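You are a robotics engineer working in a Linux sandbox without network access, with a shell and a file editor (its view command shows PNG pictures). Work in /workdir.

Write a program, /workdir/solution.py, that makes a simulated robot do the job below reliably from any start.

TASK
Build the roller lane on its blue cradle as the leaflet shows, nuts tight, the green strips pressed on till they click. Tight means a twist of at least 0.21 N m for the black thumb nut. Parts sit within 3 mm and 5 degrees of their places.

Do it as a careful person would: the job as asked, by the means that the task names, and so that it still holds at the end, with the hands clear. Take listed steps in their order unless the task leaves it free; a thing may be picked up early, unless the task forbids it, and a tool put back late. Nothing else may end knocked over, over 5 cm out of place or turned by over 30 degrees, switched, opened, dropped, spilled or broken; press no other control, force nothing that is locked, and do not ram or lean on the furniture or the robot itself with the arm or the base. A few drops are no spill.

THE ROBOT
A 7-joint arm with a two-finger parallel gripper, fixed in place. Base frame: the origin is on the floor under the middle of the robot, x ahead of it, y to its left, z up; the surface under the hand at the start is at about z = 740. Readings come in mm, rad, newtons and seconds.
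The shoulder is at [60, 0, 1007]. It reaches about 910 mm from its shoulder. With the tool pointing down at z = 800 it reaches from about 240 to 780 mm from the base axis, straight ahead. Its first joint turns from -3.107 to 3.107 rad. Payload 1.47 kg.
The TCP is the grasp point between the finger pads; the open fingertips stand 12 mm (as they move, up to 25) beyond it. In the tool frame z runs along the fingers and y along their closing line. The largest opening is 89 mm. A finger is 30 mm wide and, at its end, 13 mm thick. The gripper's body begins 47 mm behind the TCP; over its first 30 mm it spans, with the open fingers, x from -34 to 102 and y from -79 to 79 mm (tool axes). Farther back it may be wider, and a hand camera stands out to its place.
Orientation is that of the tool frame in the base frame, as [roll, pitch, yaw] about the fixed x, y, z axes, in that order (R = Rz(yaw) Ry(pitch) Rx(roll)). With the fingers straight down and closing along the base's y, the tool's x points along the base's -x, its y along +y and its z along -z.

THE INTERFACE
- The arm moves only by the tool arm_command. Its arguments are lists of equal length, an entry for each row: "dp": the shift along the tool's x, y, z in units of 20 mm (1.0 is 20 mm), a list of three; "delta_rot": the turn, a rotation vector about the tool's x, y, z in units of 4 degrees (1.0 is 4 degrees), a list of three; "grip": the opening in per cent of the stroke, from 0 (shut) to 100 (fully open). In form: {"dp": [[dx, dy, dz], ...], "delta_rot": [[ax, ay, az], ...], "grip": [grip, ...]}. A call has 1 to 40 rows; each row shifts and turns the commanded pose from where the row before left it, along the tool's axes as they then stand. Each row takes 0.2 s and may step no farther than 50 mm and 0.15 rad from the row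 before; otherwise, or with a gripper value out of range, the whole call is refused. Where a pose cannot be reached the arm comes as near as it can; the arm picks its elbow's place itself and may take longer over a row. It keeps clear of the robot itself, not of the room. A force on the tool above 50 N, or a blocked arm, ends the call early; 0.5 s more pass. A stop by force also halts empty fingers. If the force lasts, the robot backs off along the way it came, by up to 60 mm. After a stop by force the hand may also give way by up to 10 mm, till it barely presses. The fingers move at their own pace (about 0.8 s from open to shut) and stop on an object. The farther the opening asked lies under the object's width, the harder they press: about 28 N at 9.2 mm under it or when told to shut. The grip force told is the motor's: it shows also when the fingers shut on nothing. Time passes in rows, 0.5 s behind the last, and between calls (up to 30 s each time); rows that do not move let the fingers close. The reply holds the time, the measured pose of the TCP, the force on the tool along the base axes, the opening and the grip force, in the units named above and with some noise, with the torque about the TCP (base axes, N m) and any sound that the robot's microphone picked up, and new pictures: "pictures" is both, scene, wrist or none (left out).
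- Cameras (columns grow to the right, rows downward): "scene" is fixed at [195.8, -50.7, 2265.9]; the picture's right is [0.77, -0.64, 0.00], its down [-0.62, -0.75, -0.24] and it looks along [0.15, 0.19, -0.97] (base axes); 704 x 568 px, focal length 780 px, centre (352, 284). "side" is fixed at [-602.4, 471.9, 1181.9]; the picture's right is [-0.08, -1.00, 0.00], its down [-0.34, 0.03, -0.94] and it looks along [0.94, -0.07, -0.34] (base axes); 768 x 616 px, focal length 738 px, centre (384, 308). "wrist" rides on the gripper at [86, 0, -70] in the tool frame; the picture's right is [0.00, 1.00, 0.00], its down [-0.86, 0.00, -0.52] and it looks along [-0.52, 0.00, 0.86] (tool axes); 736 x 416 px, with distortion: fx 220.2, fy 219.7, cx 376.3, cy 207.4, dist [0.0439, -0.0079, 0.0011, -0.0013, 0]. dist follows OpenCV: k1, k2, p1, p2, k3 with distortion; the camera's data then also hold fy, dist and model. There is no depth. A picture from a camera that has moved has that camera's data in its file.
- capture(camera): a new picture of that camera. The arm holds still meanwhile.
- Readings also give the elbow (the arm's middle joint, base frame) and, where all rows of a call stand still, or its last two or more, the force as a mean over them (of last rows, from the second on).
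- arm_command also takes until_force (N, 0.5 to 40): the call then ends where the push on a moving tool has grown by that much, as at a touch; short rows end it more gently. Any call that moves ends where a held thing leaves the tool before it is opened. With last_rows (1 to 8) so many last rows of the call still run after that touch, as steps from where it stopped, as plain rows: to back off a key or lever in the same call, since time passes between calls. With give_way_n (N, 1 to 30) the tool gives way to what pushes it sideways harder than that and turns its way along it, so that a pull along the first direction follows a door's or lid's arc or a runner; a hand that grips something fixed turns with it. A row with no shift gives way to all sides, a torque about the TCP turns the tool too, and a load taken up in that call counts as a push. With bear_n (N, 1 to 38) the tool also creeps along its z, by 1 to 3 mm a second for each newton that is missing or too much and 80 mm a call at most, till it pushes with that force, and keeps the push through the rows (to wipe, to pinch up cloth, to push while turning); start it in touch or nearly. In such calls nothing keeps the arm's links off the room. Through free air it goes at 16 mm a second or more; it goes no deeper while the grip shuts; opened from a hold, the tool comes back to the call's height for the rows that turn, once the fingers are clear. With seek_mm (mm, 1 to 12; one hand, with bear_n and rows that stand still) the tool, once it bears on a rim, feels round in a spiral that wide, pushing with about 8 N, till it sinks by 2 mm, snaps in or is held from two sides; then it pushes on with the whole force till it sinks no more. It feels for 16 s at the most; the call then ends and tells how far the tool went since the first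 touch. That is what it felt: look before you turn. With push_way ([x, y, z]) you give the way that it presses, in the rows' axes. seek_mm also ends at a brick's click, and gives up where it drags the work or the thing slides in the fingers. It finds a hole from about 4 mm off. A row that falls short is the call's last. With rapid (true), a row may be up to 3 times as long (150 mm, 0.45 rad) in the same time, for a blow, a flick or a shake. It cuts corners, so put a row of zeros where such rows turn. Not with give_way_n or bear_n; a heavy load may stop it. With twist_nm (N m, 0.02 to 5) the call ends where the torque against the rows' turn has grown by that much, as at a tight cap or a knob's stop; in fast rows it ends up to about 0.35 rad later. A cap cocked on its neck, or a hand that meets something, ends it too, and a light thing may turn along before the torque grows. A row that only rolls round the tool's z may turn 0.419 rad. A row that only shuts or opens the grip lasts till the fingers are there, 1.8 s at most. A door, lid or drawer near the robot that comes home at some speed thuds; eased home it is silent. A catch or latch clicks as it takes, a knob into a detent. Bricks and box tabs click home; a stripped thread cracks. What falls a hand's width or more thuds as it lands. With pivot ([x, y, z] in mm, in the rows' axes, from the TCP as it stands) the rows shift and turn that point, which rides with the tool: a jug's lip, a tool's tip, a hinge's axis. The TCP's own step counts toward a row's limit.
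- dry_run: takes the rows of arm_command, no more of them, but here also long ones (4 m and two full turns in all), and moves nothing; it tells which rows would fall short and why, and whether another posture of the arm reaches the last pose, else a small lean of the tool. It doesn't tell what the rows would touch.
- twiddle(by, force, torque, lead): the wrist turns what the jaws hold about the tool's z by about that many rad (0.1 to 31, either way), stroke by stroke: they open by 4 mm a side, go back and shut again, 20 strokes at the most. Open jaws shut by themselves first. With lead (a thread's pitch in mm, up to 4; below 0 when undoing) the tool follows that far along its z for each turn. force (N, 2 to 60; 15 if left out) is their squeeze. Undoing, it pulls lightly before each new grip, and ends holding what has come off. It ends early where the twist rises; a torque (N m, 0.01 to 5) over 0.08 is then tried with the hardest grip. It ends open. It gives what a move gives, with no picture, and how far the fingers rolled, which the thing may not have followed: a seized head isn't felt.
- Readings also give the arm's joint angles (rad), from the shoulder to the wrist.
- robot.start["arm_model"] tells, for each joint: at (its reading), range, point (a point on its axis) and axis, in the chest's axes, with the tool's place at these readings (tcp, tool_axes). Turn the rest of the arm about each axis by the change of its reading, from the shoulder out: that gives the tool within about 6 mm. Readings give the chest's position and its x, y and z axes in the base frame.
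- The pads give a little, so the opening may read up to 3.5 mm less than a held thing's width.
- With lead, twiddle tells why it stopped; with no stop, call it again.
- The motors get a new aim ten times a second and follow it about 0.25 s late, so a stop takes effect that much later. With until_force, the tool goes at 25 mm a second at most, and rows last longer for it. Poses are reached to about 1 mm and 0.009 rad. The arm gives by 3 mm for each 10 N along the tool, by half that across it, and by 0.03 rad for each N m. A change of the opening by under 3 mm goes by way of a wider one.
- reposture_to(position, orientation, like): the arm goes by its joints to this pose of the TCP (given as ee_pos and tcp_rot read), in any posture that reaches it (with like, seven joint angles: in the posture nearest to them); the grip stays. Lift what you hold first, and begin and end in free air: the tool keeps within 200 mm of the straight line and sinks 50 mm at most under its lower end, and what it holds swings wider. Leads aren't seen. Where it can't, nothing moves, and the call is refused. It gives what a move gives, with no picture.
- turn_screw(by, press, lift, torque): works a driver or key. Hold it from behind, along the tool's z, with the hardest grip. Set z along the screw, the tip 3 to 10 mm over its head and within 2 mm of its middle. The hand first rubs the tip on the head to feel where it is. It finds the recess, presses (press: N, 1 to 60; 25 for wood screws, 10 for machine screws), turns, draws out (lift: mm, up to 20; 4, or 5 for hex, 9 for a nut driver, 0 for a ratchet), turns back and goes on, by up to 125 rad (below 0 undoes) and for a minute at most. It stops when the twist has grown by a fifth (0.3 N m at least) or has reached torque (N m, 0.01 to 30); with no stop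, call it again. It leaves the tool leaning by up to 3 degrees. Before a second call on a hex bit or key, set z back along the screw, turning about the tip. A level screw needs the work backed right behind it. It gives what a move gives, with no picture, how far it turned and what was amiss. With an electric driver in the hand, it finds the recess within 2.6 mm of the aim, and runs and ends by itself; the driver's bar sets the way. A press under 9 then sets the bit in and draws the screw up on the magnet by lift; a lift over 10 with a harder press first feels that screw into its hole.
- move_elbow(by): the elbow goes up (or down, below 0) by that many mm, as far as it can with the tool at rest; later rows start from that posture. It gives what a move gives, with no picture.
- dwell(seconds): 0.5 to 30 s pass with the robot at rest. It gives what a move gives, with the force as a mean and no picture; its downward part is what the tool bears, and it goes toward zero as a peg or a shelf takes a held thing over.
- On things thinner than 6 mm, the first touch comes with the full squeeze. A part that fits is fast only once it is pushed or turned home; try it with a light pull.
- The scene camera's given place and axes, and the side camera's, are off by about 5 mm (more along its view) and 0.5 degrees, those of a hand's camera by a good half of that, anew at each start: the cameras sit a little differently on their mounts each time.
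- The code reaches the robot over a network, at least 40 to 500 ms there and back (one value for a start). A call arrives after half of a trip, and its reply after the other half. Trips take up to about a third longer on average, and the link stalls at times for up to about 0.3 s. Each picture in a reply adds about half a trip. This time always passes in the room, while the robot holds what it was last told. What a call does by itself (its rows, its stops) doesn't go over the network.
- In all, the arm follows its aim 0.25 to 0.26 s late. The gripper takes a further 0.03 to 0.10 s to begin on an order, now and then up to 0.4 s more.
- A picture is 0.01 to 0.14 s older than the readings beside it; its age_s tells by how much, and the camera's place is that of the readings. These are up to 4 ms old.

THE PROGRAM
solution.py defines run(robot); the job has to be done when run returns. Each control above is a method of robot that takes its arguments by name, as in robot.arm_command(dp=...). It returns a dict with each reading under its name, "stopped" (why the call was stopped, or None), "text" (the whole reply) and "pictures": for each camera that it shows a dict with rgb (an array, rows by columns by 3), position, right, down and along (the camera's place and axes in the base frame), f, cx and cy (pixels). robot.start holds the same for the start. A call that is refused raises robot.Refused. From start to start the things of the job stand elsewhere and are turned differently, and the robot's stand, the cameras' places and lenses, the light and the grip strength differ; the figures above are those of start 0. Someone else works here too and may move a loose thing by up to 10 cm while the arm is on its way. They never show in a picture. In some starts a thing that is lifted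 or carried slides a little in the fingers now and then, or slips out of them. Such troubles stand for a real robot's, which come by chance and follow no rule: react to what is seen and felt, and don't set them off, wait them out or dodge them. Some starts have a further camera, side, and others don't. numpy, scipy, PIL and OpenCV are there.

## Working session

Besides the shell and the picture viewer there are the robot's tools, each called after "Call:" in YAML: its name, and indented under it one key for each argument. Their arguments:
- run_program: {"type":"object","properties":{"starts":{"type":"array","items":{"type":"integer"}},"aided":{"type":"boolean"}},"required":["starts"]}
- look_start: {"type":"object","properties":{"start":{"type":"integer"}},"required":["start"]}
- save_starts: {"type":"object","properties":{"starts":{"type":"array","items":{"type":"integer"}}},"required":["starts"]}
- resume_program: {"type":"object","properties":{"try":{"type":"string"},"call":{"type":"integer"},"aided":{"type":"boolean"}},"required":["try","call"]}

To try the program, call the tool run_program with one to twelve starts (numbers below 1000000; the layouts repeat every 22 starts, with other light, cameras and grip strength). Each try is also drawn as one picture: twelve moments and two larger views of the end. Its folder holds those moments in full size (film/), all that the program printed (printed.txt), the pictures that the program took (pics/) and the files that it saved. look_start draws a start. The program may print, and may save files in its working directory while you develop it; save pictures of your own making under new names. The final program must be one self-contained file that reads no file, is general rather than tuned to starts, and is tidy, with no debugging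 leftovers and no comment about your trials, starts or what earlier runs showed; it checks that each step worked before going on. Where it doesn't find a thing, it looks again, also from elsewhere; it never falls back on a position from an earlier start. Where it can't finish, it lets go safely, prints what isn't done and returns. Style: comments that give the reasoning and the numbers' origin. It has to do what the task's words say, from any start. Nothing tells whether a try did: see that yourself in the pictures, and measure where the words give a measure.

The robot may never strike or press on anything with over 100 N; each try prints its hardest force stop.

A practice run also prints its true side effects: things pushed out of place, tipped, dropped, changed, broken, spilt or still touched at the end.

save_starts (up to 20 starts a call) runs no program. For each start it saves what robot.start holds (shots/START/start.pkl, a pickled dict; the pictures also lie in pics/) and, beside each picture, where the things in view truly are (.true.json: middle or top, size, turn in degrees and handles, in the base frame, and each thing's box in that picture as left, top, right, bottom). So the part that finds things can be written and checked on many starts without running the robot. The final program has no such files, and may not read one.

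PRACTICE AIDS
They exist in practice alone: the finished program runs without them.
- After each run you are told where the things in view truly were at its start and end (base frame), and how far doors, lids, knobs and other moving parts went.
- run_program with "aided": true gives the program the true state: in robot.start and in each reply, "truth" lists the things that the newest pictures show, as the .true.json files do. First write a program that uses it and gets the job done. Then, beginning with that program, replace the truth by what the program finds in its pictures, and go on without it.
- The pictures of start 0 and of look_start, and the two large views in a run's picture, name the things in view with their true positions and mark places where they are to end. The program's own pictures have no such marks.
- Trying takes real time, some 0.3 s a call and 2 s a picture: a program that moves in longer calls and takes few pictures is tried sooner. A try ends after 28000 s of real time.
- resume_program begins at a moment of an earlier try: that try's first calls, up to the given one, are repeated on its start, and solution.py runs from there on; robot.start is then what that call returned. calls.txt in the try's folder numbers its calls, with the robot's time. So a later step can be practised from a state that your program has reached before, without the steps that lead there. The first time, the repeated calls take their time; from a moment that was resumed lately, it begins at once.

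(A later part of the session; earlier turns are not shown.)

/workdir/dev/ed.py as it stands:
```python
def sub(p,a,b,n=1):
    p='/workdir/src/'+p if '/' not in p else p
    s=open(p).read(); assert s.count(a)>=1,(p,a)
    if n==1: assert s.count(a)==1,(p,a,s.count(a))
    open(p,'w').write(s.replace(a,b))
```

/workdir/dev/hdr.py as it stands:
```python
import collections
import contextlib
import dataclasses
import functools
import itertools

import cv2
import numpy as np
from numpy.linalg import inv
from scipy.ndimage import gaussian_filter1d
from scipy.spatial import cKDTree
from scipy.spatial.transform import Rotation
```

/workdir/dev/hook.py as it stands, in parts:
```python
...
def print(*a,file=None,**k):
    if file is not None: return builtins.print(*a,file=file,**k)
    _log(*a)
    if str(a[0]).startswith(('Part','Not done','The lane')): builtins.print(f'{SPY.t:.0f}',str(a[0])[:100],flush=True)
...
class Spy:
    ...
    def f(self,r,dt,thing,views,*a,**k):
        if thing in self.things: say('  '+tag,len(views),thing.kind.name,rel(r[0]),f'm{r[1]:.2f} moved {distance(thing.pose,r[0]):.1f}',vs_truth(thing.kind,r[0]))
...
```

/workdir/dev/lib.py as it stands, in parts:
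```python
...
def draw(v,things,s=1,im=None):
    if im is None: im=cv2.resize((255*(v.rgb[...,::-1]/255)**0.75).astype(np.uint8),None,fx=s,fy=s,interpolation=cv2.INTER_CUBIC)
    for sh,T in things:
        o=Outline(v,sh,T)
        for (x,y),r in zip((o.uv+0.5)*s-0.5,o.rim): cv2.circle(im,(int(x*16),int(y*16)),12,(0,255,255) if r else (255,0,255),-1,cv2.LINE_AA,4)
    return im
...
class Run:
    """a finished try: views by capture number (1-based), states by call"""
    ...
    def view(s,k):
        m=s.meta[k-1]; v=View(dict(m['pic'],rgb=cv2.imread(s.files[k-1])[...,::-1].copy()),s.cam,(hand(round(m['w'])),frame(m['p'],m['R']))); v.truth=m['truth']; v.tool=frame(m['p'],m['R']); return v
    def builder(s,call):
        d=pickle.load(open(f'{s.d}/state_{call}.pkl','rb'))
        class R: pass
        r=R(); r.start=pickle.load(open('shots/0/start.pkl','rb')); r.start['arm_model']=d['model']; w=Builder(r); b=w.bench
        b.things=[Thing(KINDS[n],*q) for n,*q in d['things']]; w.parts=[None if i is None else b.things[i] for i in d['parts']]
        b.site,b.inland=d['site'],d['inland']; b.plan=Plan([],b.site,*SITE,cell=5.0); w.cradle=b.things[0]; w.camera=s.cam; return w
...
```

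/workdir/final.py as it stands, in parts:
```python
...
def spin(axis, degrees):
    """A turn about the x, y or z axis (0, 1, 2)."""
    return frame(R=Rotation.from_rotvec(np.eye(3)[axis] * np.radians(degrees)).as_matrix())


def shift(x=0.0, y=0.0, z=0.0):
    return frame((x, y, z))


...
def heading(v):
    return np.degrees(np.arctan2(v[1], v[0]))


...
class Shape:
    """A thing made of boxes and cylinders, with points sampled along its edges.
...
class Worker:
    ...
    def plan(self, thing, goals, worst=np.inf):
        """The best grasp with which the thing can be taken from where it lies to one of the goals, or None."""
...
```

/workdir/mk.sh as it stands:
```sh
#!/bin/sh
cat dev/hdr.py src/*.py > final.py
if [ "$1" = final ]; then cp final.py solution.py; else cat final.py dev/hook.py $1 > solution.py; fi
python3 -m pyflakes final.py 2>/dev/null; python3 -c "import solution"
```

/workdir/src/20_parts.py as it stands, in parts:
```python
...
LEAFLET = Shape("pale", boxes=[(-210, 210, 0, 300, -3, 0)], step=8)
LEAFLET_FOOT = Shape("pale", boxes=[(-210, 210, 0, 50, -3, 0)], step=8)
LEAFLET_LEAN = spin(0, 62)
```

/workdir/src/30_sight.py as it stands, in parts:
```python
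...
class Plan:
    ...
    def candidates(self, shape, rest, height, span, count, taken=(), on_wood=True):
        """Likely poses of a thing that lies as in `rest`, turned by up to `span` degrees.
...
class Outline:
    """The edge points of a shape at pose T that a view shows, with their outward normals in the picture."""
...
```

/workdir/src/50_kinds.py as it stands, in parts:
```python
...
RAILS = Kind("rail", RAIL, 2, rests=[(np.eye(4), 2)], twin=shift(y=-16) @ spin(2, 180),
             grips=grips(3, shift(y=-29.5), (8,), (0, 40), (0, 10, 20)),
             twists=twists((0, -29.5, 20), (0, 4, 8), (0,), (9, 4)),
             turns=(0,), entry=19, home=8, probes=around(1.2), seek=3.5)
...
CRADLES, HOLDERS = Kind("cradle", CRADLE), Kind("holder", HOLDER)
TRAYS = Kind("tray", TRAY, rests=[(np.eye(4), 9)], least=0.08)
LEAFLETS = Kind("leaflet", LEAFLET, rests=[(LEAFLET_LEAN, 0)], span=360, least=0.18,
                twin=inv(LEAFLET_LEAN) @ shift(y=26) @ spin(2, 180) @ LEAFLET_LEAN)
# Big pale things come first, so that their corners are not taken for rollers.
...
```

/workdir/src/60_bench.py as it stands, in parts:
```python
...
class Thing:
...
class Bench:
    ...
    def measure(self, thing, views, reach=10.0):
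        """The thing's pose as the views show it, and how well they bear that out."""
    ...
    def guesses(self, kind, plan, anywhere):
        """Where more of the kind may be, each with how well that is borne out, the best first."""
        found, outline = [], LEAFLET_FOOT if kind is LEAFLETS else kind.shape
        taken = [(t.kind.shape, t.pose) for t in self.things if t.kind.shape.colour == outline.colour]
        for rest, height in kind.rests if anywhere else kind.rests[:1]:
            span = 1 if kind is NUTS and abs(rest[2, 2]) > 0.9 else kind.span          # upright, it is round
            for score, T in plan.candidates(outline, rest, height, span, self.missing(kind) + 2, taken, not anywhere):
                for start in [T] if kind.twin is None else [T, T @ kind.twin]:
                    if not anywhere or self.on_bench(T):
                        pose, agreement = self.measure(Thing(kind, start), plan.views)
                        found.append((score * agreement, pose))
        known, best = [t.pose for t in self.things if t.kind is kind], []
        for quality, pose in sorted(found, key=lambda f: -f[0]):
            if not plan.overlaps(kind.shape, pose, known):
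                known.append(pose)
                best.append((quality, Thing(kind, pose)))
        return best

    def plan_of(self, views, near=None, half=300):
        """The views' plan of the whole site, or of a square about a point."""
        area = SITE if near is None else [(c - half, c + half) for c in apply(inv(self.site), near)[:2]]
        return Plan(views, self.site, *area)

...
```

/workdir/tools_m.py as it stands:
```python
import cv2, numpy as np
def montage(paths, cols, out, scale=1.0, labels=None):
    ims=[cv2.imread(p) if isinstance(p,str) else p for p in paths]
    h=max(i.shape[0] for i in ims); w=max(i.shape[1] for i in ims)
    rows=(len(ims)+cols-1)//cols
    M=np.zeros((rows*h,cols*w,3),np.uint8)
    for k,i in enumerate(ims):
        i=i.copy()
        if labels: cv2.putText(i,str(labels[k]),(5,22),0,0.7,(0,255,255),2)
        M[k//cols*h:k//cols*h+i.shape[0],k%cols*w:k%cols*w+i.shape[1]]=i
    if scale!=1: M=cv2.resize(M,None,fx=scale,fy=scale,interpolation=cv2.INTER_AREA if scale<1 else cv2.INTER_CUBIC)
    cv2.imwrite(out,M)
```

```bash
cd /workdir && cat src/70_hand.py
```

```text
# ---------------------------------------------------------------- looking, carrying and gripping

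FLATTEST = -np.cos(np.radians(59))                  # leaning more, the gripper's body would touch the bench


@dataclasses.dataclass
class Grasp:
    cost: float
    tool: np.ndarray           # where the hand shuts
    grip: np.ndarray           # the tool's pose in the part's frame once it has shut
    width: int                 # of the part between the pads
    opening: int
    goal: np.ndarray           # where the part is to go


class Worker:
    """The arm and the hand camera at the bench."""

    def __init__(self, robot):
        self.robot, self.arm, self.bench, self.camera = robot, Arm(robot), Bench(), Camera()
        self.kin, self.cradle = self.arm.kin, None
        self.held, self.grip, self.width, self.origin = None, None, None, None

    # -- getting about

    def bodies(self):
        """The shapes that move with the tool, each with its pose in the tool frame."""
        return [(hand(round(self.arm.width)), np.eye(4))] + ([(self.held.kind.shape, inv(self.grip))] if self.held else [])

    def travel(self, goal):
        """Up, across and down, as low as passes everything: what slips from there does not fall far."""
        bench, start, bodies = self.bench, self.arm.aim, self.bodies()
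        margin = 14 if self.held else 6                # a held part may have slid down or tipped

        def over(T, height):
            return lifted(T, max(0, BENCH + height - min(bottom(s, T @ D) for s, D in bodies)))

        # At 50 mm it passes over a nut that someone has moved, and at 80 mm over any part.
        for over_cradle, height in itertools.product((False, True), range(50, 320, 15)):
            A, B = over(start, height), over(goal, height)
            # Over the cradle there is room to turn even a rail round.
            hub = [frame((*bench.site[:2, 3], T[2, 3]), T[:3, :3]) for T in (A, B)] if over_cradle else []
            stops = [A] + hub + [B]
            way = [T for P, Q in zip(stops, stops[1:]) for T in self.kin.between(P, Q, 15, 4, self.arm.roll)]
            if all(bench.room(s, T @ D, self.held, margin) >= margin for T in way[::-4] + way for s, D in bodies) \
                    and all(self.kin.solve(T) is not None for T in way[::-8]):
                for T in stops + [over(goal, min(height, 80))]:
                    if distance(T, self.arm.aim) > 0.2 or angle_between(T, self.arm.aim) > 0.1:
                        self.arm.move(T, 25 if self.held else 40)
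                return self.arm.lower(self.arm.aim[2, 3] - goal[2, 3])
        raise Trouble("there is no clear way")

    def unwind(self):
        """The arm picks its elbow's place itself, and near the robot may wind its first and third joints
        up against each other.  Beyond a quarter turn it does not come back, and loses reach."""
        if abs(self.arm.reply["joint angles"][2]) > 1.3 and self.cradle:
            high = self.cradle.middle + 280 * UP       # the tool strays while the posture changes
            self.travel(hand_down(high, self.toward_robot(high)))
            self.arm.repose()

    def capture(self):
        picture = self.robot.capture(camera="wrist")["pictures"]["wrist"]
        return View(picture, self.camera, (hand(round(self.arm.width)), self.arm.pose))

    def look(self, point, facing, away, side=0.0, leans=(0, 15, 30, 45, -15, -30)):
        """A view, as a list, of the point from `away` mm; empty if the arm gets to no such place."""
        self.unwind()
        for lean in leans:
            # The fingers fill the picture's lower part, so the point is put 12 degrees over its middle.
            T = hand_down(point, facing, lean) @ frame(away * np.array([0.33, 0, -0.94]) + (0, side, 0) - CAMERA_AT)
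            if self.kin.reaches(T) and self.bench.room(hand(round(self.arm.width)), T, most=20) >= 20:
                with contextlib.suppress(Trouble):
                    self.travel(T)
                    return [self.capture()]
        return []

    def toward_robot(self, point):
        return self.kin.bearing(point) + 180

    def look_about(self, point, away):
        """Views of the point from three places in a triangle, so that any edge is seen from two sides."""
        facing = self.toward_robot(point)
        for away in (away, away + 50):
            views = (self.look(point, facing, away, 0, leans=(38, -22, 50))
                     + self.look(point, facing, away, -0.35 * away) + self.look(point, facing, away, 0.35 * away))
            if len(views) > 1:
                return views
        raise Trouble("the camera does not get there")

    def look_closely(self, thing, away=175):
        return self.look_about(thing.middle, away + 0.3 * thing.kind.shape.radius)

    # -- finding things

    def spot_cradle(self, views, near):
        """The cradle's pose if the views show it within 300 mm of that frame, else None."""
        for _, T in Plan(views, near, (-300, 300), (-300, 300)).candidates(CRADLE, np.eye(4), 10, 360, 1):
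            T = fit(CRADLE, T, views, LEVEL)
            if match(CRADLE, T, views)[0] > 0.5:
                return T
        return None

    def find_cradle(self):
        """Seeks the cradle in the start's pictures, else from a ring of places, and takes a look at it."""
        start, kin = self.robot.start, self.kin
        views = [View(picture, Camera(), (hand(round(start["width"])), pose_of(start)) if name == "wrist" else None)
                 for name, picture in start["pictures"].items()]
        # Nothing is known yet of what stands on the bench; the leaflet, 264 mm high, is the tallest thing.
        self.arm.move(lifted(self.arm.aim, max(1, BENCH + 310 - self.arm.aim[2, 3])))
        self.arm.jaws(0)
        self.bench.site = shift(*self.arm.aim[:2, 3], BENCH)
        for bearing in (None, 0, 45, -45, 90):
            if bearing is not None:
                point = apply(shift(*kin.shoulder[:2], BENCH) @ spin(2, bearing), (450, 0, 0))
                views = self.look(point, bearing + 180, 380, leans=(15, 30))
            plan = Plan(views, shift(*kin.shoulder[:2], BENCH), (-400, 800), (-800, 800), 5.0)
            for _, guess in plan.candidates(CRADLE, np.eye(4), 10, 360, 1) if views else ():
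                above = self.look(guess[:3, 3], self.toward_robot(guess[:3, 3]), 380, leans=(15, 30, 0))
                T = self.spot_cradle(above, guess) if above else None
                if T is not None:
                    return T
        raise Trouble("the cradle was not found")

    def track_cradle(self, views):
        """The cradle stands loose: it creeps as parts go on, and someone may move it.  What is on it goes along."""
        bench, cradle = self.bench, self.cradle
        T, agreement = bench.follow(cradle, views, 4)
        if agreement < 0.4:
            views = self.look_about(cradle.middle, 290)
            T, agreement = bench.follow(cradle, views, 10)
            T = T if agreement >= 0.4 else self.spot_cradle(views, cradle.pose)
        if T is None:
            raise Trouble("the cradle was not found")
        motion = T @ inv(cradle.pose)
        for thing in bench.things:
            if thing.fitted:
                thing.pose = motion @ thing.pose

    def overview(self):
        """Views of the whole bench from high up, which keeps the hand over the leaflet."""
        views = []
        for x, y in ((-380, 0), (-380, 210), (0, 190), (380, 210), (380, 0), (0, 0)):
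            point = apply(self.bench.site, (x, y, 0))
            for nearer in (0, 80, 160):
                aim = point + nearer * unit((self.kin.shoulder - point) * (1, 1, 0))
                view = self.look(aim, self.toward_robot(aim), 375, leans=(18, 30, 0))
                views += view
                if view:
                    break
        return views

    def survey(self):
        """Finds the cradle, sets the hand camera right by it, and finds all the other things."""
        bench, cradle = self.bench, self.find_cradle()
        bench.site = cradle if apply(inv(cradle), self.kin.shoulder)[1] < 0 else cradle @ spin(2, 180)
        self.arm.repose()
        views = self.overview()
        # Seen from all round, an error of the camera's mount shows apart from the cradle's own place.
        point = apply(cradle, (20, 0, 16))
        for turn, lean in ((-125, 0), (-65, 25), (0, -10), (65, 25), (125, 0)):
            views += self.look(point, self.toward_robot(point) + turn, 215, leans=(lean, 10))
        cradle = fit(CRADLE, fit(CRADLE, cradle, views, LEVEL), views, LEVEL, reach=5, calibrate=True)
        if min(match(CRADLE, cradle, [view])[0] for view in views[-5:]) < 0.5:
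            self.camera.mount = np.zeros(6)
            raise Trouble("the cradle did not stay in its place")
        self.cradle = Thing(CRADLES, cradle, fitted=True)
        bench.things.append(self.cradle)
        bench.discover(bench.plan_of(views))
        bench.chart(views)
        # The hand could run into a part that it does not know of.
        if bench.lacking():
            self.search()

    def search(self, near=None):
        """Looks for what is missing: about the place where it was last known, then all over the bench."""
        bench = self.bench
        self.arm.jaws(0)
        for point in ([] if near is None else [near]) + [None]:
            views = self.overview() if point is None else self.look_about(np.r_[point[:2], BENCH], 270)
            bench.recheck(views, point)
            plan = bench.plan_of(views, point)
            bench.discover(plan)
            # Among other things, or in an odd pose, a part is believed only from close by.
            for kind in bench.lacking():
                for _, guess in bench.guesses(kind, plan, anywhere=True)[:2 if point is not None else 4]:
                    with contextlib.suppress(Trouble):
                        if bench.missing(kind):
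                            close = self.look_closely(guess)
                            bench.discover(bench.plan_of(close, guess.middle, 60 + kind.shape.radius), [kind], True)
            if not bench.lacking():
                return

    def lose(self, thing, why):
        """Forgets where a thing was and seeks it; the step then starts afresh."""
        self.bench.things.remove(thing)
        self.search(thing.middle)
        raise Trouble(f"the {thing.kind.name} {why}")

    # -- picking up

    def plan(self, thing, goals, worst=np.inf):
        """The best grasp with which the thing can be taken from where it lies to one of the goals, or None."""
        kind, bench, kin = thing.kind, self.bench, self.kin
        near = [(shape, inv(T)) for shape, T in bench.shapes(thing) if gap(shape, T, kind.shape, thing.pose, 45) < 45]
        lies = bench.room(kind.shape, lifted(thing.pose, 2), thing, 0)

        def room(opening, T):
            return min(bench.room(hand(opening), lifted(T, dz), thing) for dz in (0, 12, 30))

        @functools.lru_cache(maxsize=None)
        def goal_for(i):
            _, grip, width = kind.grips[i]
            # The goals come best first, but one that spares the last joint a quarter turn moves up by 20.
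            for k in sorted(range(len(goals)), key=lambda k: k + 10 * (abs(kin.roll(goals[k] @ grip)) // 45)):
                T = goals[k] @ grip
                if T[2, 2] < FLATTEST and kin.reaches(T) and room(min(width + 6, STROKE), T) > 0.5:
                    return goals[k]
            return None

        best = None
        for cost, i, twist, opening in kind.options:
            if cost >= worst:
                break
            _, grip, width = kind.grips[i]
            tool = thing.pose @ twist @ grip
            cost += abs(kin.roll(tool)) / 100 + 3 * sum(distance(tool, T) < 8 for T in thing.tried)
            # The quick tests come first.
            if cost >= worst or tool[2, 2] > FLATTEST or bottom(hand(opening), tool) < BENCH + 0.5 \
                    or any(shape.gap(apply(D @ tool, fingers(opening)), 1) < 0.5 for shape, D in near) \
                    or goal_for(i) is None or not kin.reaches(tool) or not kin.reaches(lifted(tool, 60)):
                continue
            spare = min(room(opening, tool), bench.room(hand(width), tool, thing))
            # A part that the pads turn must have room for that.
            cost += 2 * max(3.5 - spare, 0) + max(lies - bench.room(kind.shape, lifted(thing.pose @ twist, 2), thing, 0), 0)
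            if spare > 0.5 and cost < worst and gap(hand(opening), tool, kind.shape, thing.pose) > 0.5:
                best, worst = Grasp(cost, tool, grip, width, opening, goal_for(i)), cost
        return best

    def hover(self, thing, grasp):
        """How far over the grasp the open fingers are clear of the thing's top."""
        return apply(thing.pose, thing.kind.shape.hull)[:, 2].max() + 10 - bottom(hand(grasp.opening), grasp.tool)

    def approach(self, thing, goals, worst):
        """Measures the thing anew and brings the open hand over it.  Tells the grasp, if there is one."""
        arm, bench, kind = self.arm, self.bench, thing.kind
        arm.jaws(kind.grips[0][2] + 12)
        views = self.look_closely(thing)
        self.unwind()
        arm.repose()
        pose, agreement = bench.measure(thing, views)
        if agreement < 0.35:
            self.lose(thing, "was not where it had been")
        thing.pose = pose
        if bench.recheck(views, thing.middle):
            self.search(thing.middle)
        grasp = self.plan(thing, goals, worst)
        if grasp is None:
            return None
        arm.jaws(grasp.opening)
        self.travel(lifted(grasp.tool, self.hover(thing, grasp)))
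        # Someone may have moved it while the hand was on its way.
        views.append(self.capture())
        seen, agreement = bench.follow(thing, views[-1:], 15)
        if agreement < 0.25 or distance(seen, pose) > 5 or angle_between(seen, pose) > 5:
            self.lose(thing, "was not under the hand")
        thing.pose = bench.measure(thing, views, 4)[0]
        grasp.tool = thing.pose @ inv(pose) @ grasp.tool
        return grasp

    def pick(self, thing, goals, worst=np.inf):
        """Takes the thing up so that it can go to one of the goals, and tells which; None if no grasp allows that."""
        arm, kind, grasp = self.arm, thing.kind, self.approach(thing, goals, worst)
        if grasp is None:
            return None
        rise = self.hover(thing, grasp)
        arm.settle(lifted(grasp.tool, rise - 6))
        thing.tried.append(grasp.tool)
        arm.lower(rise - 6)
        arm.jaws(0)
        # The pads centre the part and square it to them; along them it stays as it lay.
        slack = (inv(grasp.tool) @ arm.pose)[:3, 3]
        self.held, self.width, self.origin = thing, grasp.width, thing.pose
        self.grip = grasp.grip @ shift(slack[0], 0, slack[2])
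        self.check_hold()
        # Straight out of its holder or notch.  No part weighs over 3 N, so one that pulls back is fast.
        if arm.feel(45 if kind is STOPS else 20, 9, 5) and self.holds():
            thing.fast = True
            self.let_go()
            raise Trouble(f"the {kind.name} is held fast")
        self.check_hold()
        thing.tried.clear()
        return grasp.goal

    def holds(self):
        # The pads give, so the opening reads up to 3.5 mm less than the part's width.
        return max(self.width - 4, 1.5) < self.arm.width < self.width + 2.5

    def check_hold(self):
        self.held.pose = self.arm.pose @ inv(self.grip)
        if not self.holds():
            raise Trouble(f"the {self.held.kind.name} is not in the fingers")

    def carry(self, goal, height):
        """Brings the held part over its goal, and sees there how it sits in the fingers by now."""
        self.travel(lifted(goal, height) @ self.grip)
        self.check_hold()
        view, shape = self.capture(), self.held.kind.shape
        # The camera looks along a rail or strip, which hides a slide.  The seat levels those by touch.
        if shape.radius < 100:
            slide = slide_in_fingers(shape, self.held.pose, self.arm.pose @ shift(z=17), view)
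            if np.linalg.norm(slide[:3, 3]) > 1.6 or angle_between(slide, np.eye(4)) > 2.5:    # less is noise
                self.grip = self.grip @ shift(z=17) @ inv(slide) @ shift(z=-17)
        return view

    def let_go(self):
        """Opens just enough to free the part, and draws the fingers up."""
        thing, self.held = self.held, None
        thing.pose = self.arm.pose @ inv(self.grip)
        self.arm.jaws(min(self.width + 6, STROKE))
        self.arm.move(lifted(self.arm.aim, 30), 8)

    def put_down(self, goal):
        """Sets the held part down by feel."""
        height = 35 if self.held.kind is STOPS else 20                     # clear of its holder or of a notch
        self.carry(goal, height)
        self.arm.settle(lifted(goal, height - 4) @ self.grip)
        self.arm.feel(-height - 2, 4, 2)
        self.check_hold()
        self.let_go()

    def put_by(self, thing):
        """Moves a thing to a free spot near the robot; one that has fallen over, upright if that can be done."""
        kind, shoulder = thing.kind, self.kin.shoulder
        for rest in {NUTS: [np.eye(4), LYING_NUT], STOPS: [LYING_STOP]}.get(kind, [kind.rests[0][0]]):
            # Lying with its top toward the robot, it can be set upright next.
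            spots = [T for T in self.bench.free_spots(thing, rest, self.cradle.pose, shoulder)
                     if rest[2, 2] > 0.9 or T[:2, 2] @ unit(shoulder[:2] - T[:2, 3]) > 0.3]
            goal = self.pick(thing, spots)
            if goal is not None:
                thing.put_by = True
                return self.put_down(goal)
        raise Trouble(f"there is no grasp for the {kind.name}")

    def empty_hand(self):
        """After a mishap: puts a part back where it was taken from, or seeks the one that was lost."""
        thing = self.held
        if thing is not None and self.holds():
            self.put_down(self.origin)
        elif thing is not None:
            self.let_go()
            self.bench.things.remove(thing)
            self.search(thing.middle)
```

```bash
cd /workdir && cat src/80_build.py dev/hook.py dev/n14.py dev/ed.py dev/x4.py
```

```text
# ---------------------------------------------------------------- building the lane

THREAD_PITCH = 1.25            # M8; a nut sinks by this much in a turn
TIGHT = (0.31, 0.31, 0.27)     # N m: the 0.21 asked and room for the reading's noise; less if the pads slip first
AWKWARD = 6.0                  # a grasp that costs more is used only to lay the part down in the open
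TRIES = 8                      # for each part


def sits(thing, seat, slack=0.0):
    """Whether the thing is in its seat, or at most `slack` over it.

    Studs, slots and the pocket leave a part 1 mm of play, and one that has missed them lies at least
    5 mm off.  The limits lie between the two, as pictures tell a place to about 1.5 mm."""
    off = inv(seat) @ thing.pose
    axis = 2 if thing.kind is NUTS else 0              # a nut or a roller may stand at any turn about its own axis
    aligned = off[axis, axis] if len(thing.kind.turns) == 1 else abs(off[axis, axis])
    return np.linalg.norm(off[:2, 3]) < 4 and -4 < off[2, 3] < slack + 3 and aligned > np.cos(np.radians(4)) \
        and (off[2, 2] > 0.99 or thing.kind in (WHITES, REDS))


class Builder(Worker):
    """The leaflet's steps, each checked before the next."""

    def __init__(self, robot):
        super().__init__(robot)
        self.parts = [None] * len(STEPS)               # the thing that each step has built in
        self.amiss = False                             # the last try failed, so the cradle is measured anew

    def seat(self, step):
        return self.cradle.pose @ STEPS[step][1]

    def clear_lane(self):
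        """Puts by whatever would be in the way of the lane, or could hardly be got at beside it."""
        bench = self.bench
        for thing in bench.loose():
            if thing.kind is RAILS or thing not in bench.things \
                    or gap(thing.kind.shape, thing.pose, LANE, self.cradle.pose, 45) >= 45:
                continue
            turn = [kind for kind, _ in STEPS].index(thing.kind)
            ghosts = [Thing(STEPS[step][0], self.seat(step)) for step in range(turn)]
            in_the_way = any(gap(thing.kind.shape, thing.pose, t.kind.shape, t.pose) < 5 for t in ghosts)
            bench.things += ghosts
            grasp = None if in_the_way else self.plan(thing, [thing.pose], 2 * AWKWARD)
            del bench.things[-len(ghosts):]
            if grasp is None or grasp.cost > AWKWARD and self.plan(thing, [thing.pose], grasp.cost - 2):
                self.put_by(thing)

    def insert(self, seat):
        """Lowers the held part into its seat by feel; where it is caught, tries a little to the side."""
        arm, thing, kind = self.arm, self.held, self.held.kind
        agreement, share = self.bench.match(self.cradle, [self.carry(seat, kind.entry + 14)])
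        if share > 0.12 and agreement < 0.15 and not self.amiss:
            raise Trouble("the cradle is not where it was")
        clear = kind.entry + 9                         # allows for a slide in the fingers that was not seen

        def height():
            self.check_hold()
            return thing.pose[2, 3] - seat[2, 3]

        for x, y in kind.probes:
            arm.settle(lifted(seat @ shift(x, y), clear) @ self.grip, 6)
            arm.feel(-clear - 11, 10 if kind is STRIPS else 5)
            if kind.seek and kind.home < height() < clear:
                arm.seek(kind.seek)
                arm.feel(-max(height(), 0) - 4, 7)
            if kind is STRIPS:
                # One that has clicked also holds against a light pull; one that has not comes up with it.
                thing.fast = height() < kind.home and ("snap" in str(arm.reply.get("heard")) or arm.feel(6, 5))
                if thing.fast:
                    return
            elif height() < kind.home:
                return
            arm.move(lifted(arm.aim, clear - height()), 6)
        raise Trouble(f"the {kind.name} does not go into its seat")

    def roll(self, degrees, sink=0.0, **how):
        """Turns the tool about its own axis, in rows just under the 0.419 rad that are allowed."""
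        n = int(abs(degrees) / 23) + 1
        return self.arm.rows([self.arm.aim @ shift(z=sink * k / n) @ spin(2, degrees * k / n)
                              for k in range(1, n + 1)], **how)

    def tighten(self, nut):
        """Runs the nut down in long strokes with a light grip, then twists it tight."""
        arm = self.arm
        # The pads then cover 8 mm of the head, and stay over the rail's teeth till the nut is down.
        top = nut.pose[:3, 3] + 61 * UP
        T = hand_down(top, self.toward_robot(top))
        arm.jaws(39)
        self.travel(lifted(T, 25))
        arm.settle(lifted(T, 15))
        arm.lower(15)
        for _ in range(9):                             # 7.4 mm of thread are 7.4 strokes of 290 degrees
            self.roll(-145 - arm.roll)
            # Asked 3.5 mm under the head's width, the pads slip on it before the thread can come to harm.
            arm.jaws(26.5)
            seated = self.roll(290, THREAD_PITCH * 290 / 360, twist_nm=0.1)
            arm.jaws(39)
            if seated:
                break
        self.roll(-60 - arm.roll)
        for torque in TIGHT:
            arm.note(self.robot.twiddle(by=20, force=15, torque=torque, lead=THREAD_PITCH))
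            arm.aim, arm.opening = arm.pose, arm.width
            nut.fast = "torque asked" in str(arm.reply["stopped"])
            if nut.fast:
                break
        arm.move(lifted(arm.aim, 30), 8)

    def inspect(self, thing, step):
        """Looks how the thing sits at its seat."""
        bench, kind = self.bench, thing.kind
        # It is sought first in the seat itself, turned the way it went in.
        turn = min(kind.turns, key=lambda turn: angle_between(self.seat(step) @ spin(2, turn), thing.pose))
        thing.pose = self.seat(step) @ spin(2, turn)
        for away in (170, 220):
            views = self.look_closely(thing, away)
            if kind in (RAILS, NUTS):
                self.track_cradle(views)
            thing.pose, agreement = bench.measure(thing, views)
            if agreement > 0.3 and sits(thing, self.seat(step)):
                return
        if agreement < 0.4:
            self.lose(thing, "is not in its seat")
        raise Trouble(f"the {kind.name} does not sit right")

    def check_rollers(self):
        """The strips will lock the rollers in, so first all must still be in their slots."""
        views = [view for x in (-80, 80) for view in self.look_about(apply(self.cradle.pose, (x, 0, 37)), 190)]
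        self.track_cradle(views)
        for step, thing in enumerate(self.parts):
            if STEPS[step][0] in (WHITES, REDS):
                thing.pose, agreement = self.bench.measure(thing, views, 4)
                if agreement < 0.3 or not sits(thing, self.seat(step)):
                    thing.fitted, self.parts[step] = False, None
                    self.inspect(thing, step)
                    thing.fitted, self.parts[step] = True, thing

    def bring(self, step):
        """Fetches a part for the step, and leaves it in its seat."""
        kind, seat = STEPS[step][0], self.seat(step)
        parts = sorted(self.bench.loose(kind), key=lambda t: np.linalg.norm(t.middle - seat[:3, 3]))
        if not parts:
            raise Trouble(f"no {kind.name} was found")
        seats = [seat @ spin(2, turn) for turn in kind.turns]
        # A part that lies on the lane must go first.  Else one with a plain grasp does, which frees the others.
        if gap(kind.shape, parts[0].pose, LANE, self.cradle.pose) > 0:
            grasps = [self.plan(t, seats, AWKWARD) for t in parts]
            parts = [parts[np.argmin([max(g.cost, 2) if g else np.inf for g in grasps])]]
        thing = parts[0]
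        goal = self.pick(thing, seats, np.inf if thing.put_by or kind is STOPS else AWKWARD)
        if goal is None:
            self.put_by(thing)
            raise Trouble(f"the {kind.name} had to be laid down and taken anew")
        self.insert(goal)
        self.let_go()
        # The seat has centred it, but only the touch has told its height.
        thing.pose = lifted(goal, max(thing.pose[2, 3] - goal[2, 3], 7 if kind is NUTS else 0))
        return thing

    def install(self, step):
        """One try at a step."""
        bench, kind = self.bench, STEPS[step][0]
        if bench.missing(kind):
            self.search()
        if kind is RAILS:
            self.clear_lane()
        for other in bench.loose():
            if other.kind is not kind and gap(other.kind.shape, other.pose, kind.shape, self.seat(step)) < 5:
                self.put_by(other)
        if kind is STRIPS and STEPS[step - 1][0] is not STRIPS:
            self.check_rollers()
        # After a mishap the part may be in place already, or the nut on its thread.
        there = [t for t in bench.loose(kind)
                 if sits(t, self.seat(step), 8 if kind is NUTS else 0) and (t.fast or kind is not STRIPS)]
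        thing = there[0] if there else self.bring(step)
        if kind is NUTS:
            self.tighten(thing)
        self.inspect(thing, step)
        if kind is NUTS and not thing.fast:
            raise Trouble("the nut does not get tight")
        thing.fitted, self.parts[step] = True, thing

    def build(self):
        """Goes on with the first step that is not done, and sets things right after each try that fails."""
        failures = collections.Counter()
        while None in self.parts and max(failures.values(), default=0) < TRIES:
            step = self.parts.index(None)
            try:
                self.empty_hand()
                if not self.cradle:
                    self.survey()
                elif self.amiss:
                    self.track_cradle(self.look_about(self.cradle.middle, 230))
                    if failures[step] in (3, 5):       # something may lie in the way that is thought to be elsewhere
                        self.search()
                self.install(step)
                self.amiss = False
            except (Trouble, self.robot.Refused) as trouble:
                print(f"Part {step + 1} ({STEPS[step][0].name}): {trouble}.")
                failures[step] += 1
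                self.amiss = True

    def withdraw(self):
        """Leaves the hand empty and well over the bench."""
        with contextlib.suppress(Trouble, self.robot.Refused):
            if self.held and self.holds():
                self.put_down(self.origin)
        with contextlib.suppress(Trouble, self.robot.Refused):
            if self.held:
                self.arm.feel(BENCH - self.held.pose[2, 3], 4, 4)
                self.let_go()
            self.arm.move(lifted(self.arm.aim, max(1, BENCH + 200 - self.arm.aim[2, 3])))


def run(robot):
    builder = Builder(robot)
    builder.build()
    builder.withdraw()
    undone = [f"{step + 1} ({kind.name})" for step, (kind, _) in enumerate(STEPS) if not builder.parts[step]]
    print("Not done: parts " + ", ".join(undone) + "." if undone else "The lane is built.")


# ======== development hook (not part of the final program)
import pickle, sys, time, traceback
np.set_printoptions(suppress=True, precision=1, linewidth=200)
import builtins
LOG=[]
def _log(*a,**k):
    if not LOG: LOG.append(open('log.txt','w'))
    builtins.print(*a,file=LOG[0],flush=True)
def print(*a,file=None,**k):
    if file is not None: return builtins.print(*a,file=file,**k)
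    _log(*a)
    if str(a[0]).startswith(('Part','Not done','The lane')): builtins.print(f'{SPY.t:.0f}',str(a[0])[:100],flush=True)
SKIP=('t','ee_pos','tcp_rot','contact_force','torque','width','gripper_force','joint angles','elbow','chest position','chest axes',"joints allow a turn about the tool's z of",'mean force','truth')
class Spy:
    def __init__(s,robot): s.r=robot; s.start=robot.start; s.Refused=robot.Refused; s.log=open('moves.txt','w'); s.n=0; s.t=0; s.truth=[]; s.pics=0; s.last=robot.start; s.meta=[]
    def __getattr__(s,name):
        f=getattr(s.r,name)
        def call(**kw):
            s.n+=1
            try: r=f(**kw)
            except s.Refused as e:
                print(f'{s.t:.0f} #{s.n} REFUSED {name} {e}'); raise
            s.t=r.get('t',s.t)
            if name=='capture':
                s.pics+=1; s.truth=r.get('truth',[])
                s.meta.append(dict(n=s.n,p=s.last['ee_pos'],R=pose_of(s.last)[:3,:3],w=s.last['width'],pic={k:v for k,v in r['pictures']['wrist'].items() if k!='rgb'},truth=s.truth))
                pickle.dump(s.meta,open('meta.pkl','wb'))
                print(f'{s.t:.1f} #{s.n} capture {s.pics}',file=s.log,flush=True); return r
            s.last=r
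            extra=[l[:110] for l in r['text'].split('\n') if l.split(':')[0] not in SKIP]
            o={k:v for k,v in kw.items() if k not in('dp','delta_rot','grip','position','orientation','like')}
            line=f"{s.t:.1f} #{s.n} {name[:4]} n={len(kw.get('dp',[]))} {o or ''} p={r['ee_pos']} F={r['contact_force']} M={r['torque']} w={r['width']} q3={r['joint angles'][2]:.2f} q7={r['joint angles'][6]:.2f} {extra or ''}"
            print(line,file=s.log,flush=True)
            if (r['stopped'] and not o) or 'heard' in r or name=='twiddle': print('     ',line)
            return r
        return call
OFF={'cradle':shift(x=37,z=17.5),'rail':shift(y=-8,z=17),'guide strip':shift(z=11),'end stop':spin(2,90)@shift(z=33),'thumb nut':shift(z=22)}
def vs_truth(kind,T):
    X=T@OFF.get(kind.name,np.eye(4)); c=[t for t in SPY.truth if kind.name.split()[-1] in t['name']]
    if not c: return ''
    t=min(c,key=lambda t:np.linalg.norm(t['centre']-X[:3,3])); e=X[:3,:3].T@(X[:3,3]-t['centre'])
    return f" err{e} yaw {(heading(X[:3,0])-t['yaw']+90)%180-90:.1f} tilt {t['tilt']} " if np.linalg.norm(e)<40 else ' no truth'
def rel(T):
    D=inv(B.bench.site)@T; return f"{D[:3,3]} y{heading(D[:3,0]):.1f} p{np.degrees(np.arcsin(np.clip(D[2,0],-1,1))):.1f} r{np.degrees(np.arcsin(np.clip(D[2,1],-1,1))):.1f}"
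def say(*a): _log(f'{SPY.t:.0f} #{SPY.n} p{SPY.pics}',*a)
def after(cls,name,f):
    old=getattr(cls,name)
    def new(self,*a,**k):
        t=time.process_time(); r=old(self,*a,**k); f(self,r,time.process_time()-t,*a,**k); return r
    setattr(cls,name,new)
def before(cls,name,f):
    old=getattr(cls,name)
    def new(self,*a,**k): f(self,*a,**k); return old(self,*a,**k)
    setattr(cls,name,new)
def _m(tag):
    def f(self,r,dt,thing,views,*a,**k):
        if thing in self.things: say('  '+tag,len(views),thing.kind.name,rel(r[0]),f'm{r[1]:.2f} moved {distance(thing.pose,r[0]):.1f}',vs_truth(thing.kind,r[0]))
    return f
after(Bench,'measure',_m('measure')); after(Bench,'follow',_m('follow'))
after(Bench,'match',lambda s,r,dt,t,v: t.kind is CRADLES and say(f'  cradle match {r[0]:.2f} share {r[1]:.2f}'))
after(Arm,'seek',lambda s,r,dt,*a: say('  seek',rel(s.pose@inv(B.grip)),s.reply['stopped'][:50] if s.reply['stopped'] else None))
KINDS={k.name:k for k in SOUGHT+[CRADLES,HOLDERS]}
def dump(s,step):
    say(f'==== STEP {step+1}',STEPS[step][0].name)
    b=s.bench; pickle.dump(dict(things=[(t.kind.name,t.pose,t.fitted,t.put_by,t.fast) for t in b.things],parts=[b.things.index(t) if t else None for t in s.parts],site=b.site,inland=b.inland,mount=s.camera.mount,votes=s.camera.votes,level=s.camera.level,model=SPY.start['arm_model'],step=step,aim=s.arm.aim),open(f'state_{SPY.n+N0}.pkl','wb'))
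def restore(s,f):
    d=pickle.load(open(f,'rb')); b=s.bench; b.things=[Thing(KINDS[n],*r) for n,*r in d['things']]; s.parts=[None if i is None else b.things[i] for i in d['parts']]
    b.site,b.inland,s.camera.mount,s.camera.votes,s.camera.level=[d[k] for k in('site','inland','mount','votes','level')]; b.plan=Plan([],b.site,*SITE,cell=5.0); s.cradle=b.things[0]; return d
N0=0
before(Builder,'install',dump)
after(Bench,'guesses',lambda s,r,dt,k,plan,anywhere: anywhere and say('  guesses',k.name,[(round(q,2),rel(t.pose)) for q,t in r[:3]]))
before(Worker,'unwind',lambda s: abs(s.arm.reply['joint angles'][2])>1.3 and say('UNWIND',s.arm.reply['joint angles']))
def _d(self,r,dt,plan,kinds=None,anywhere=False):
    say('discover',len(plan.views),anywhere,f'{dt:.0f}s missing',{k.name:self.missing(k) for k in SOUGHT if self.missing(k)})
    for t in self.things:
        if not hasattr(t,'told'): t.told=1; print('      ',t.kind.name,rel(t.pose))
after(Bench,'discover',_d)
after(Bench,'recheck',lambda s,r,dt,*a: r and say('GONE',[(t.kind.name,rel(t.pose)) for t in r]))
after(Worker,'survey',lambda s,r,dt: (say('mount',s.camera.mount[:3],np.degrees(s.camera.mount[3:]).round(2).tolist(),s.camera.tint.round(2).tolist()),pickle.dump(dict(mount=s.camera.mount,votes=s.camera.votes,cradle=s.cradle.pose),open('cal.pkl','wb'))))
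def _p(s,r,dt,thing,goals,*a):
    if r is None: (dt>2 or sys._getframe(2).f_code.co_name=='approach') and say('  plan',thing.kind.name,'None',f'{dt:.1f}s')
    else:
        D=inv(thing.pose)@r.tool
        if (dt>2 or r.cost>2) and sys._getframe(2).f_code.co_name=='approach': say('  plan',thing.kind.name,D[:3,3],'dir',D[:3,2].round(2).tolist(),r.opening,f'cost {r.cost:.1f}',f'roll {s.kin.roll(r.tool):.0f} {dt:.1f}s')
after(Worker,'plan',_p)
before(Worker,'pick',lambda s,t,g,*a: say('PICK',t.kind.name,rel(t.pose)))
before(Worker,'put_down',lambda s,g: say('PUT DOWN',rel(g)))
before(Worker,'search',lambda s,near=None: say('SEARCH',near))
_sl=slide_in_fingers
def slide_in_fingers(shape,T,pads,view):
    r=_sl(shape,T,pads,view); say('  slide',r[:3,3],f'{np.degrees(np.arcsin(r[0,2])):.0f} deg','planned',vs_truth(B.held.kind,T)); return r
def _f(s,r,dt,dz,force,step=1):
    if B.held is not None: say('  feel',r,rel(s.pose@inv(B.grip)),'F',s.reply['contact_force'],'M',s.reply['torque'])
    elif r: say('  feel empty stopped',rel(s.pose))
after(Arm,'feel',_f)
after(Builder,'roll',lambda s,r,dt,*a,**k: r and say('  roll stopped',rel(s.arm.pose),s.arm.reply['torque']))
_init=Builder.__init__
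def _i(self,robot):
    global B; B=self; _init(self,robot)
Builder.__init__=_i
_run=run
def run(robot):
    global SPY; SPY=Spy(robot); t=time.time()
    try: _run(SPY)
    except Exception: traceback.print_exc(file=sys.stdout)
    say('END cpu',round(time.process_time()),'real',round(time.time()-t))
import sys
exec(open('dev/lib.py').read())
for name in sys.argv[1:]:
    R=Run(name); call=min(int(f.split('_')[-1][:-4]) for f in glob.glob(R.d+'/state_*.pkl')); w=R.builder(call); b=w.bench
    mount=R.cam.mount; R.cam=Camera(); V=[R.view(k) for k in range(1,13)][1:]; R.cam.mount=mount
    old=b.things; b.things=old[:1]; t0=time.time(); out=[]
    g0=Bench.guesses
    def g(s,kind,plan,anywhere):
        r=g0(s,kind,plan,anywhere); out.append(f"{kind.name.split()[0][:3]}{kind.name[-2:]} {r[kind.count-1][0] if len(r)>=kind.count else 0:.2f}/{r[kind.count][0] if len(r)>kind.count else 0:.2f}"); return r
    Bench.guesses=g; b.discover(b.plan_of(V)); Bench.guesses=g0
    d=max(min(np.linalg.norm(t.middle-o.middle) for t in b.things if t.kind is o.kind) for o in old if any(t.kind is o.kind for t in b.things))
    print(name[4:],f'{time.time()-t0:.0f}s',' '.join(out),[k.name for k in SOUGHT if b.missing(k)],f'{d:.0f}',flush=True)
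def sub(p,a,b,n=1):
    p='/workdir/src/'+p if '/' not in p else p
    s=open(p).read(); assert s.count(a)>=1,(p,a)
    if n==1: assert s.count(a)==1,(p,a,s.count(a))
    open(p,'w').write(s.replace(a,b))

def run(robot):
    global SPY,B
    SPY=Spy(robot)
    b=B=Builder(SPY); restore(b,'/workdir/runs/016_start0/state_190.pkl'); arm=b.arm; nut=b.parts[2]
    arm.repose()
    top=nut.pose[:3,3]+58.5*UP; T=hand_down(top,b.toward_robot(top)); arm.jaws(39); b.travel(lifted(T,25)); arm.settle(lifted(T,15)); arm.feel(-15,6,2.5)
    def tr():
        r=SPY.capture(camera='wrist'); n=[t for t in r['truth'] if 'nut' in t['name']]; c=[t for t in r['truth'] if 'cradle' in t['name']]
        n=min(n,key=lambda t:np.linalg.norm(t['centre']-top)) if n else None
        return n and n['yaw'], c and c[0]['yaw']
    builtins.print(tr())
    for lim in (0.12,0.17,0.21,0.25,0.3,0.35,0.4,0.5,0.6,0.8):
        b.roll(-40-arm.roll); arm.jaws(0); h=heading(arm.pose[:3,1])
        st=arm.rows([arm.aim@spin(2,1.5*k) for k in range(1,31)],twist_nm=lim); r=arm.reply; d=wrapped(heading(arm.pose[:3,1])-h)
        arm.jaws(39); builtins.print(lim,st,'tool',round(d,1),'M',r['torque'][2],r.get('heard'),tr(),r['stopped'] and r['stopped'][:90])
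```

```bash
cd /workdir && cat dev/n16.py; cat dev/lib.py; ls runs
```

```text
exec(open('dev/lib.py').read())
def rel(b,T):
    D=inv(b.site)@T; return f"{D[:3,3].round(0)} y{heading(D[:3,0]):.0f}"
for name in sys.argv[1:]:
    R=Run(name); call=min(int(f.split('_')[-1][:-4]) for f in glob.glob(R.d+'/state_*.pkl')); w=R.builder(call); b=w.bench
    V=[R.view(k) for k in range(2,13)]
    b.things=[t for t in b.things if t.kind in (CRADLES,RAILS)]; plan=b.plan_of(V); o=[]
    for shape,h in ((LEAFLET_FOOT,0),(LEAFLET,0),(LEAFLET,60)):
        c=plan.candidates(shape,LEAFLET_LEAN,h,180,2,b.shapes()[1:]); o.append(' '.join(f'{s:.2f} {rel(b,T@frame(shape.middle))}' for s,T in c))
    print(name[9:],' | '.join(o),flush=True)
import pickle,glob,sys,time
sys.path.insert(0,'/workdir')
for f in ['dev/hdr.py']+sorted(glob.glob('src/*.py')): exec(compile(open(f).read(),f,'exec'))
from tools_m import montage
cv2.setNumThreads(1)
np.set_printoptions(suppress=True,precision=2,linewidth=200)
def mkviews(V,cam):
    return [View(v['pic'],cam,(hand(round(v['w'])),frame(v['p'],v['R']))) for v in V]
COL=dict(wood=(30,60,110),tan=(90,170,220),brass=(0,140,255),pale=(255,255,255),dark=(200,0,200),blue=(255,80,0),green=(0,255,0),red=(0,0,255),yellow=(0,255,255))
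def classes(m):
    im=np.zeros(m['wood'].shape+(3,))
    for k,c in COL.items():
        a=(m[k]/(255 if m[k].dtype==np.uint8 else 1))[...,None]*(0.5 if k=='dark' else 1); im=im*(1-a)+a*np.array(c)
    return im.astype(np.uint8)
def draw(v,things,s=1,im=None):
    if im is None: im=cv2.resize((255*(v.rgb[...,::-1]/255)**0.75).astype(np.uint8),None,fx=s,fy=s,interpolation=cv2.INTER_CUBIC)
    for sh,T in things:
        o=Outline(v,sh,T)
        for (x,y),r in zip((o.uv+0.5)*s-0.5,o.rim): cv2.circle(im,(int(x*16),int(y*16)),12,(0,255,255) if r else (255,0,255),-1,cv2.LINE_AA,4)
    return im
OFFS={'cradle':shift(x=37,z=17.5),'rail':shift(y=-8,z=17),'guide strip':shift(z=11),'end stop':spin(2,90)@shift(z=33),'thumb nut':shift(z=22)}
KINDS={k.name:k for k in SOUGHT+[CRADLES,HOLDERS]}
class Run:
    """a finished try: views by capture number (1-based), states by call"""
    def __init__(s,name):
        s.d='runs/'+name; s.meta=pickle.load(open(s.d+'/meta.pkl','rb')); s.cam=Camera()
        s.files=sorted(glob.glob(s.d+'/pics/*_wrist.png'),key=lambda f:int(f.split('/')[-1].split('_')[0]))[-len(s.meta):]
        try: c=pickle.load(open(s.d+'/cal.pkl','rb')); s.cam.mount,s.cam.votes=c['mount'],c['votes']
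        except Exception: pass
    def view(s,k):
        m=s.meta[k-1]; v=View(dict(m['pic'],rgb=cv2.imread(s.files[k-1])[...,::-1].copy()),s.cam,(hand(round(m['w'])),frame(m['p'],m['R']))); v.truth=m['truth']; v.tool=frame(m['p'],m['R']); return v
    def builder(s,call):
        d=pickle.load(open(f'{s.d}/state_{call}.pkl','rb'))
        class R: pass
        r=R(); r.start=pickle.load(open('shots/0/start.pkl','rb')); r.start['arm_model']=d['model']; w=Builder(r); b=w.bench
        b.things=[Thing(KINDS[n],*q) for n,*q in d['things']]; w.parts=[None if i is None else b.things[i] for i in d['parts']]
        b.site,b.inland=d['site'],d['inland']; b.plan=Plan([],b.site,*SITE,cell=5.0); w.cradle=b.things[0]; w.camera=s.cam; return w
def true_pose(v,kind,near):
    c=[t for t in v.truth if kind.name.split()[-1] in t['name']]
    if not c: return None
    t=min(c,key=lambda t:np.linalg.norm(t['centre']-near[:3,3])); off=OFFS.get(kind.name,np.eye(4))
    return min((frame(t['centre'])@spin(2,t['yaw']+a)@inv(off) for a in (0,180)),key=lambda T:angle_between(T,near))
def crop(v,things,p,s=4,half=70):
    im=draw(v,things,s); u=v.project(np.array([p]))[0]*s; im=cv2.copyMakeBorder(im,*[half*s]*4,cv2.BORDER_CONSTANT); x,y=int(np.clip(u[0],0,736*s)),int(np.clip(u[1],0,416*s))
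    return im[y:y+2*half*s,x:x+2*half*s]
003_start0
004_start0
005_start0
006_start0
007_start0
008_start0
010_start0
011_start1
011_start10
011_start11
011_start12
011_start2
011_start3
011_start4
011_start5
011_start6
011_start7
011_start8
011_start9
012_start1
012_start3
013_start3
014_start3
015_start3
016_start0
016_start11
016_start12
016_start4
016_start5
016_start6
017_start0
018_start0
019_start1
019_start10
019_start11
019_start13
019_start14
019_start15
019_start2
019_start3
019_start4
019_start7
019_start8
019_start9
```

```bash
cd /workdir && export OMP_NUM_THREADS=1 OPENBLAS_NUM_THREADS=1 && python3 - <<'E'
exec(open('dev/ed.py').read())
sub('20_parts.py','LEAFLET_FOOT = Shape("pale", boxes=[(-210, 210, 0, 50, -3, 0)], step=8)\n','')
sub('50_kinds.py','''rests=[(LEAFLET_LEAN, 0)], span=360, least=0.18,
                twin=inv(LEAFLET_LEAN) @ shift(y=26) @ spin(2, 180) @ LEAFLET_LEAN)''','''rests=[(LEAFLET_LEAN, 0)], least=0.12,
                twin=inv(LEAFLET_LEAN) @ shift(y=143) @ spin(2, 180) @ LEAFLET_LEAN)''')
sub('60_bench.py','''        found, outline = [], LEAFLET_FOOT if kind is LEAFLETS else kind.shape
        taken = [(t.kind.shape, t.pose) for t in self.things if t.kind.shape.colour == outline.colour]''','''        found, reach = [], 40 if kind is LEAFLETS else 10           # no level plane shows the leaflet sharply
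        taken = [(t.kind.shape, t.pose) for t in self.things if t.kind.shape.colour == kind.shape.colour]''')
sub('60_bench.py','plan.candidates(outline, rest','plan.candidates(kind.shape, rest')
sub('60_bench.py','self.measure(Thing(kind, start), plan.views)','self.measure(Thing(kind, start), plan.views, reach)')
E
./mk.sh
cat > dev/n17.py <<'E'
exec(open('dev/lib.py').read())
def rel(b,T):
    D=inv(b.site)@T; return f"{D[:3,3].round(0)} y{heading(D[:3,0]):.0f}"
ims=[]
for name in sys.argv[2:]:
    R=Run(name); call=min(int(f.split('_')[-1][:-4]) for f in glob.glob(R.d+'/state_*.pkl')); w=R.builder(call); b=w.bench
    V=[R.view(k) for k in range(2,13)]
    old=[t for t in b.things if t.kind is LEAFLETS]
    b.things=[t for t in b.things if t.kind in (CRADLES,RAILS)]; plan=b.plan_of(V); t0=time.time()
    g=b.guesses(LEAFLETS,plan,False)
    print(name[9:],f'{time.time()-t0:.0f}s',[(round(q,2),rel(b,t.pose)) for q,t in g[:2]],'old',[rel(b,t.pose) for t in old],flush=True)
    t=g[0][1]; v=max(V,key=lambda v:Outline(v,LEAFLET,t.pose).share)
    ims.append(cv2.resize(draw(v,[(LEAFLET,t.pose)],1),None,fx=0.7,fy=0.7,interpolation=cv2.INTER_AREA))
cv2.imwrite(sys.argv[1],np.vstack([np.hstack(ims[i:i+3]) for i in range(0,len(ims),3)]))
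E
(python3 dev/n17.py tmp/a.png 019_start{1,2,3,4,7,8} > o1.txt 2>&1 & python3 dev/n17.py tmp/b.png 019_start{9,10,11,13,14,15} > o2.txt 2>&1; wait); cat o1.txt o2.txt
python3 -c "
import cv2,numpy as np
cv2.imwrite('t.png',np.vstack([cv2.imread('tmp/a.png'),cv2.imread('tmp/b.png')]))"
```

```text
1 7s [(np.float64(0.4), '[-37. 305.   5.] y-7'), (np.float64(0.02), '[114. 266.   3.] y-66')] old ['[-37. 305.   5.] y-7']
2 8s [(np.float64(0.37), '[121. 334.   7.] y2'), (np.float64(0.04), '[ 43. 388.   9.] y-175')] old ['[121. 334.   7.] y2']
3 7s [(np.float64(0.41), '[  3. 297.   6.] y1')] old ['[  3. 297.   6.] y1']
4 7s [(np.float64(0.42), '[ 10. 306.   7.] y-0')] old ['[ 10. 306.   7.] y-0']
7 7s [(np.float64(0.39), '[ -0. 318.   6.] y0'), (np.float64(0.01), '[153. 287.   3.] y-62')] old ['[ -0. 318.   6.] y0']
8 7s [(np.float64(0.41), '[ 79. 315.   7.] y-7'), (np.float64(0.02), '[-167.  285.    6.] y15')] old ['[ 79. 315.   7.] y-7']
9 7s [(np.float64(0.43), '[128. 321.   7.] y-4')] old ['[128. 321.   7.] y-4']
10 8s [(np.float64(0.39), '[-53. 275.   7.] y2'), (np.float64(0.02), '[-184.  309.   -0.] y40')] old ['[-53. 275.   7.] y2']
11 8s [(np.float64(0.43), '[117. 303.   6.] y7')] old ['[117. 303.   6.] y7']
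13 8s [(np.float64(0.33), '[-103.  293.    7.] y-2'), (np.float64(0.1), '[ 87. 213.   3.] y-2')] old ['[-217.  297.    7.] y-2']
14 7s [(np.float64(0.4), '[ 99. 282.   5.] y0'), (np.float64(0.02), '[318. 479.   0.] y156')] old ['[ 99. 282.   5.] y0']
15 6s [(np.float64(0.43), '[  6. 374.   9.] y2'), (np.float64(0.01), '[-263.  413.    0.] y-148')] old ['[  6. 374.   9.] y2']
```

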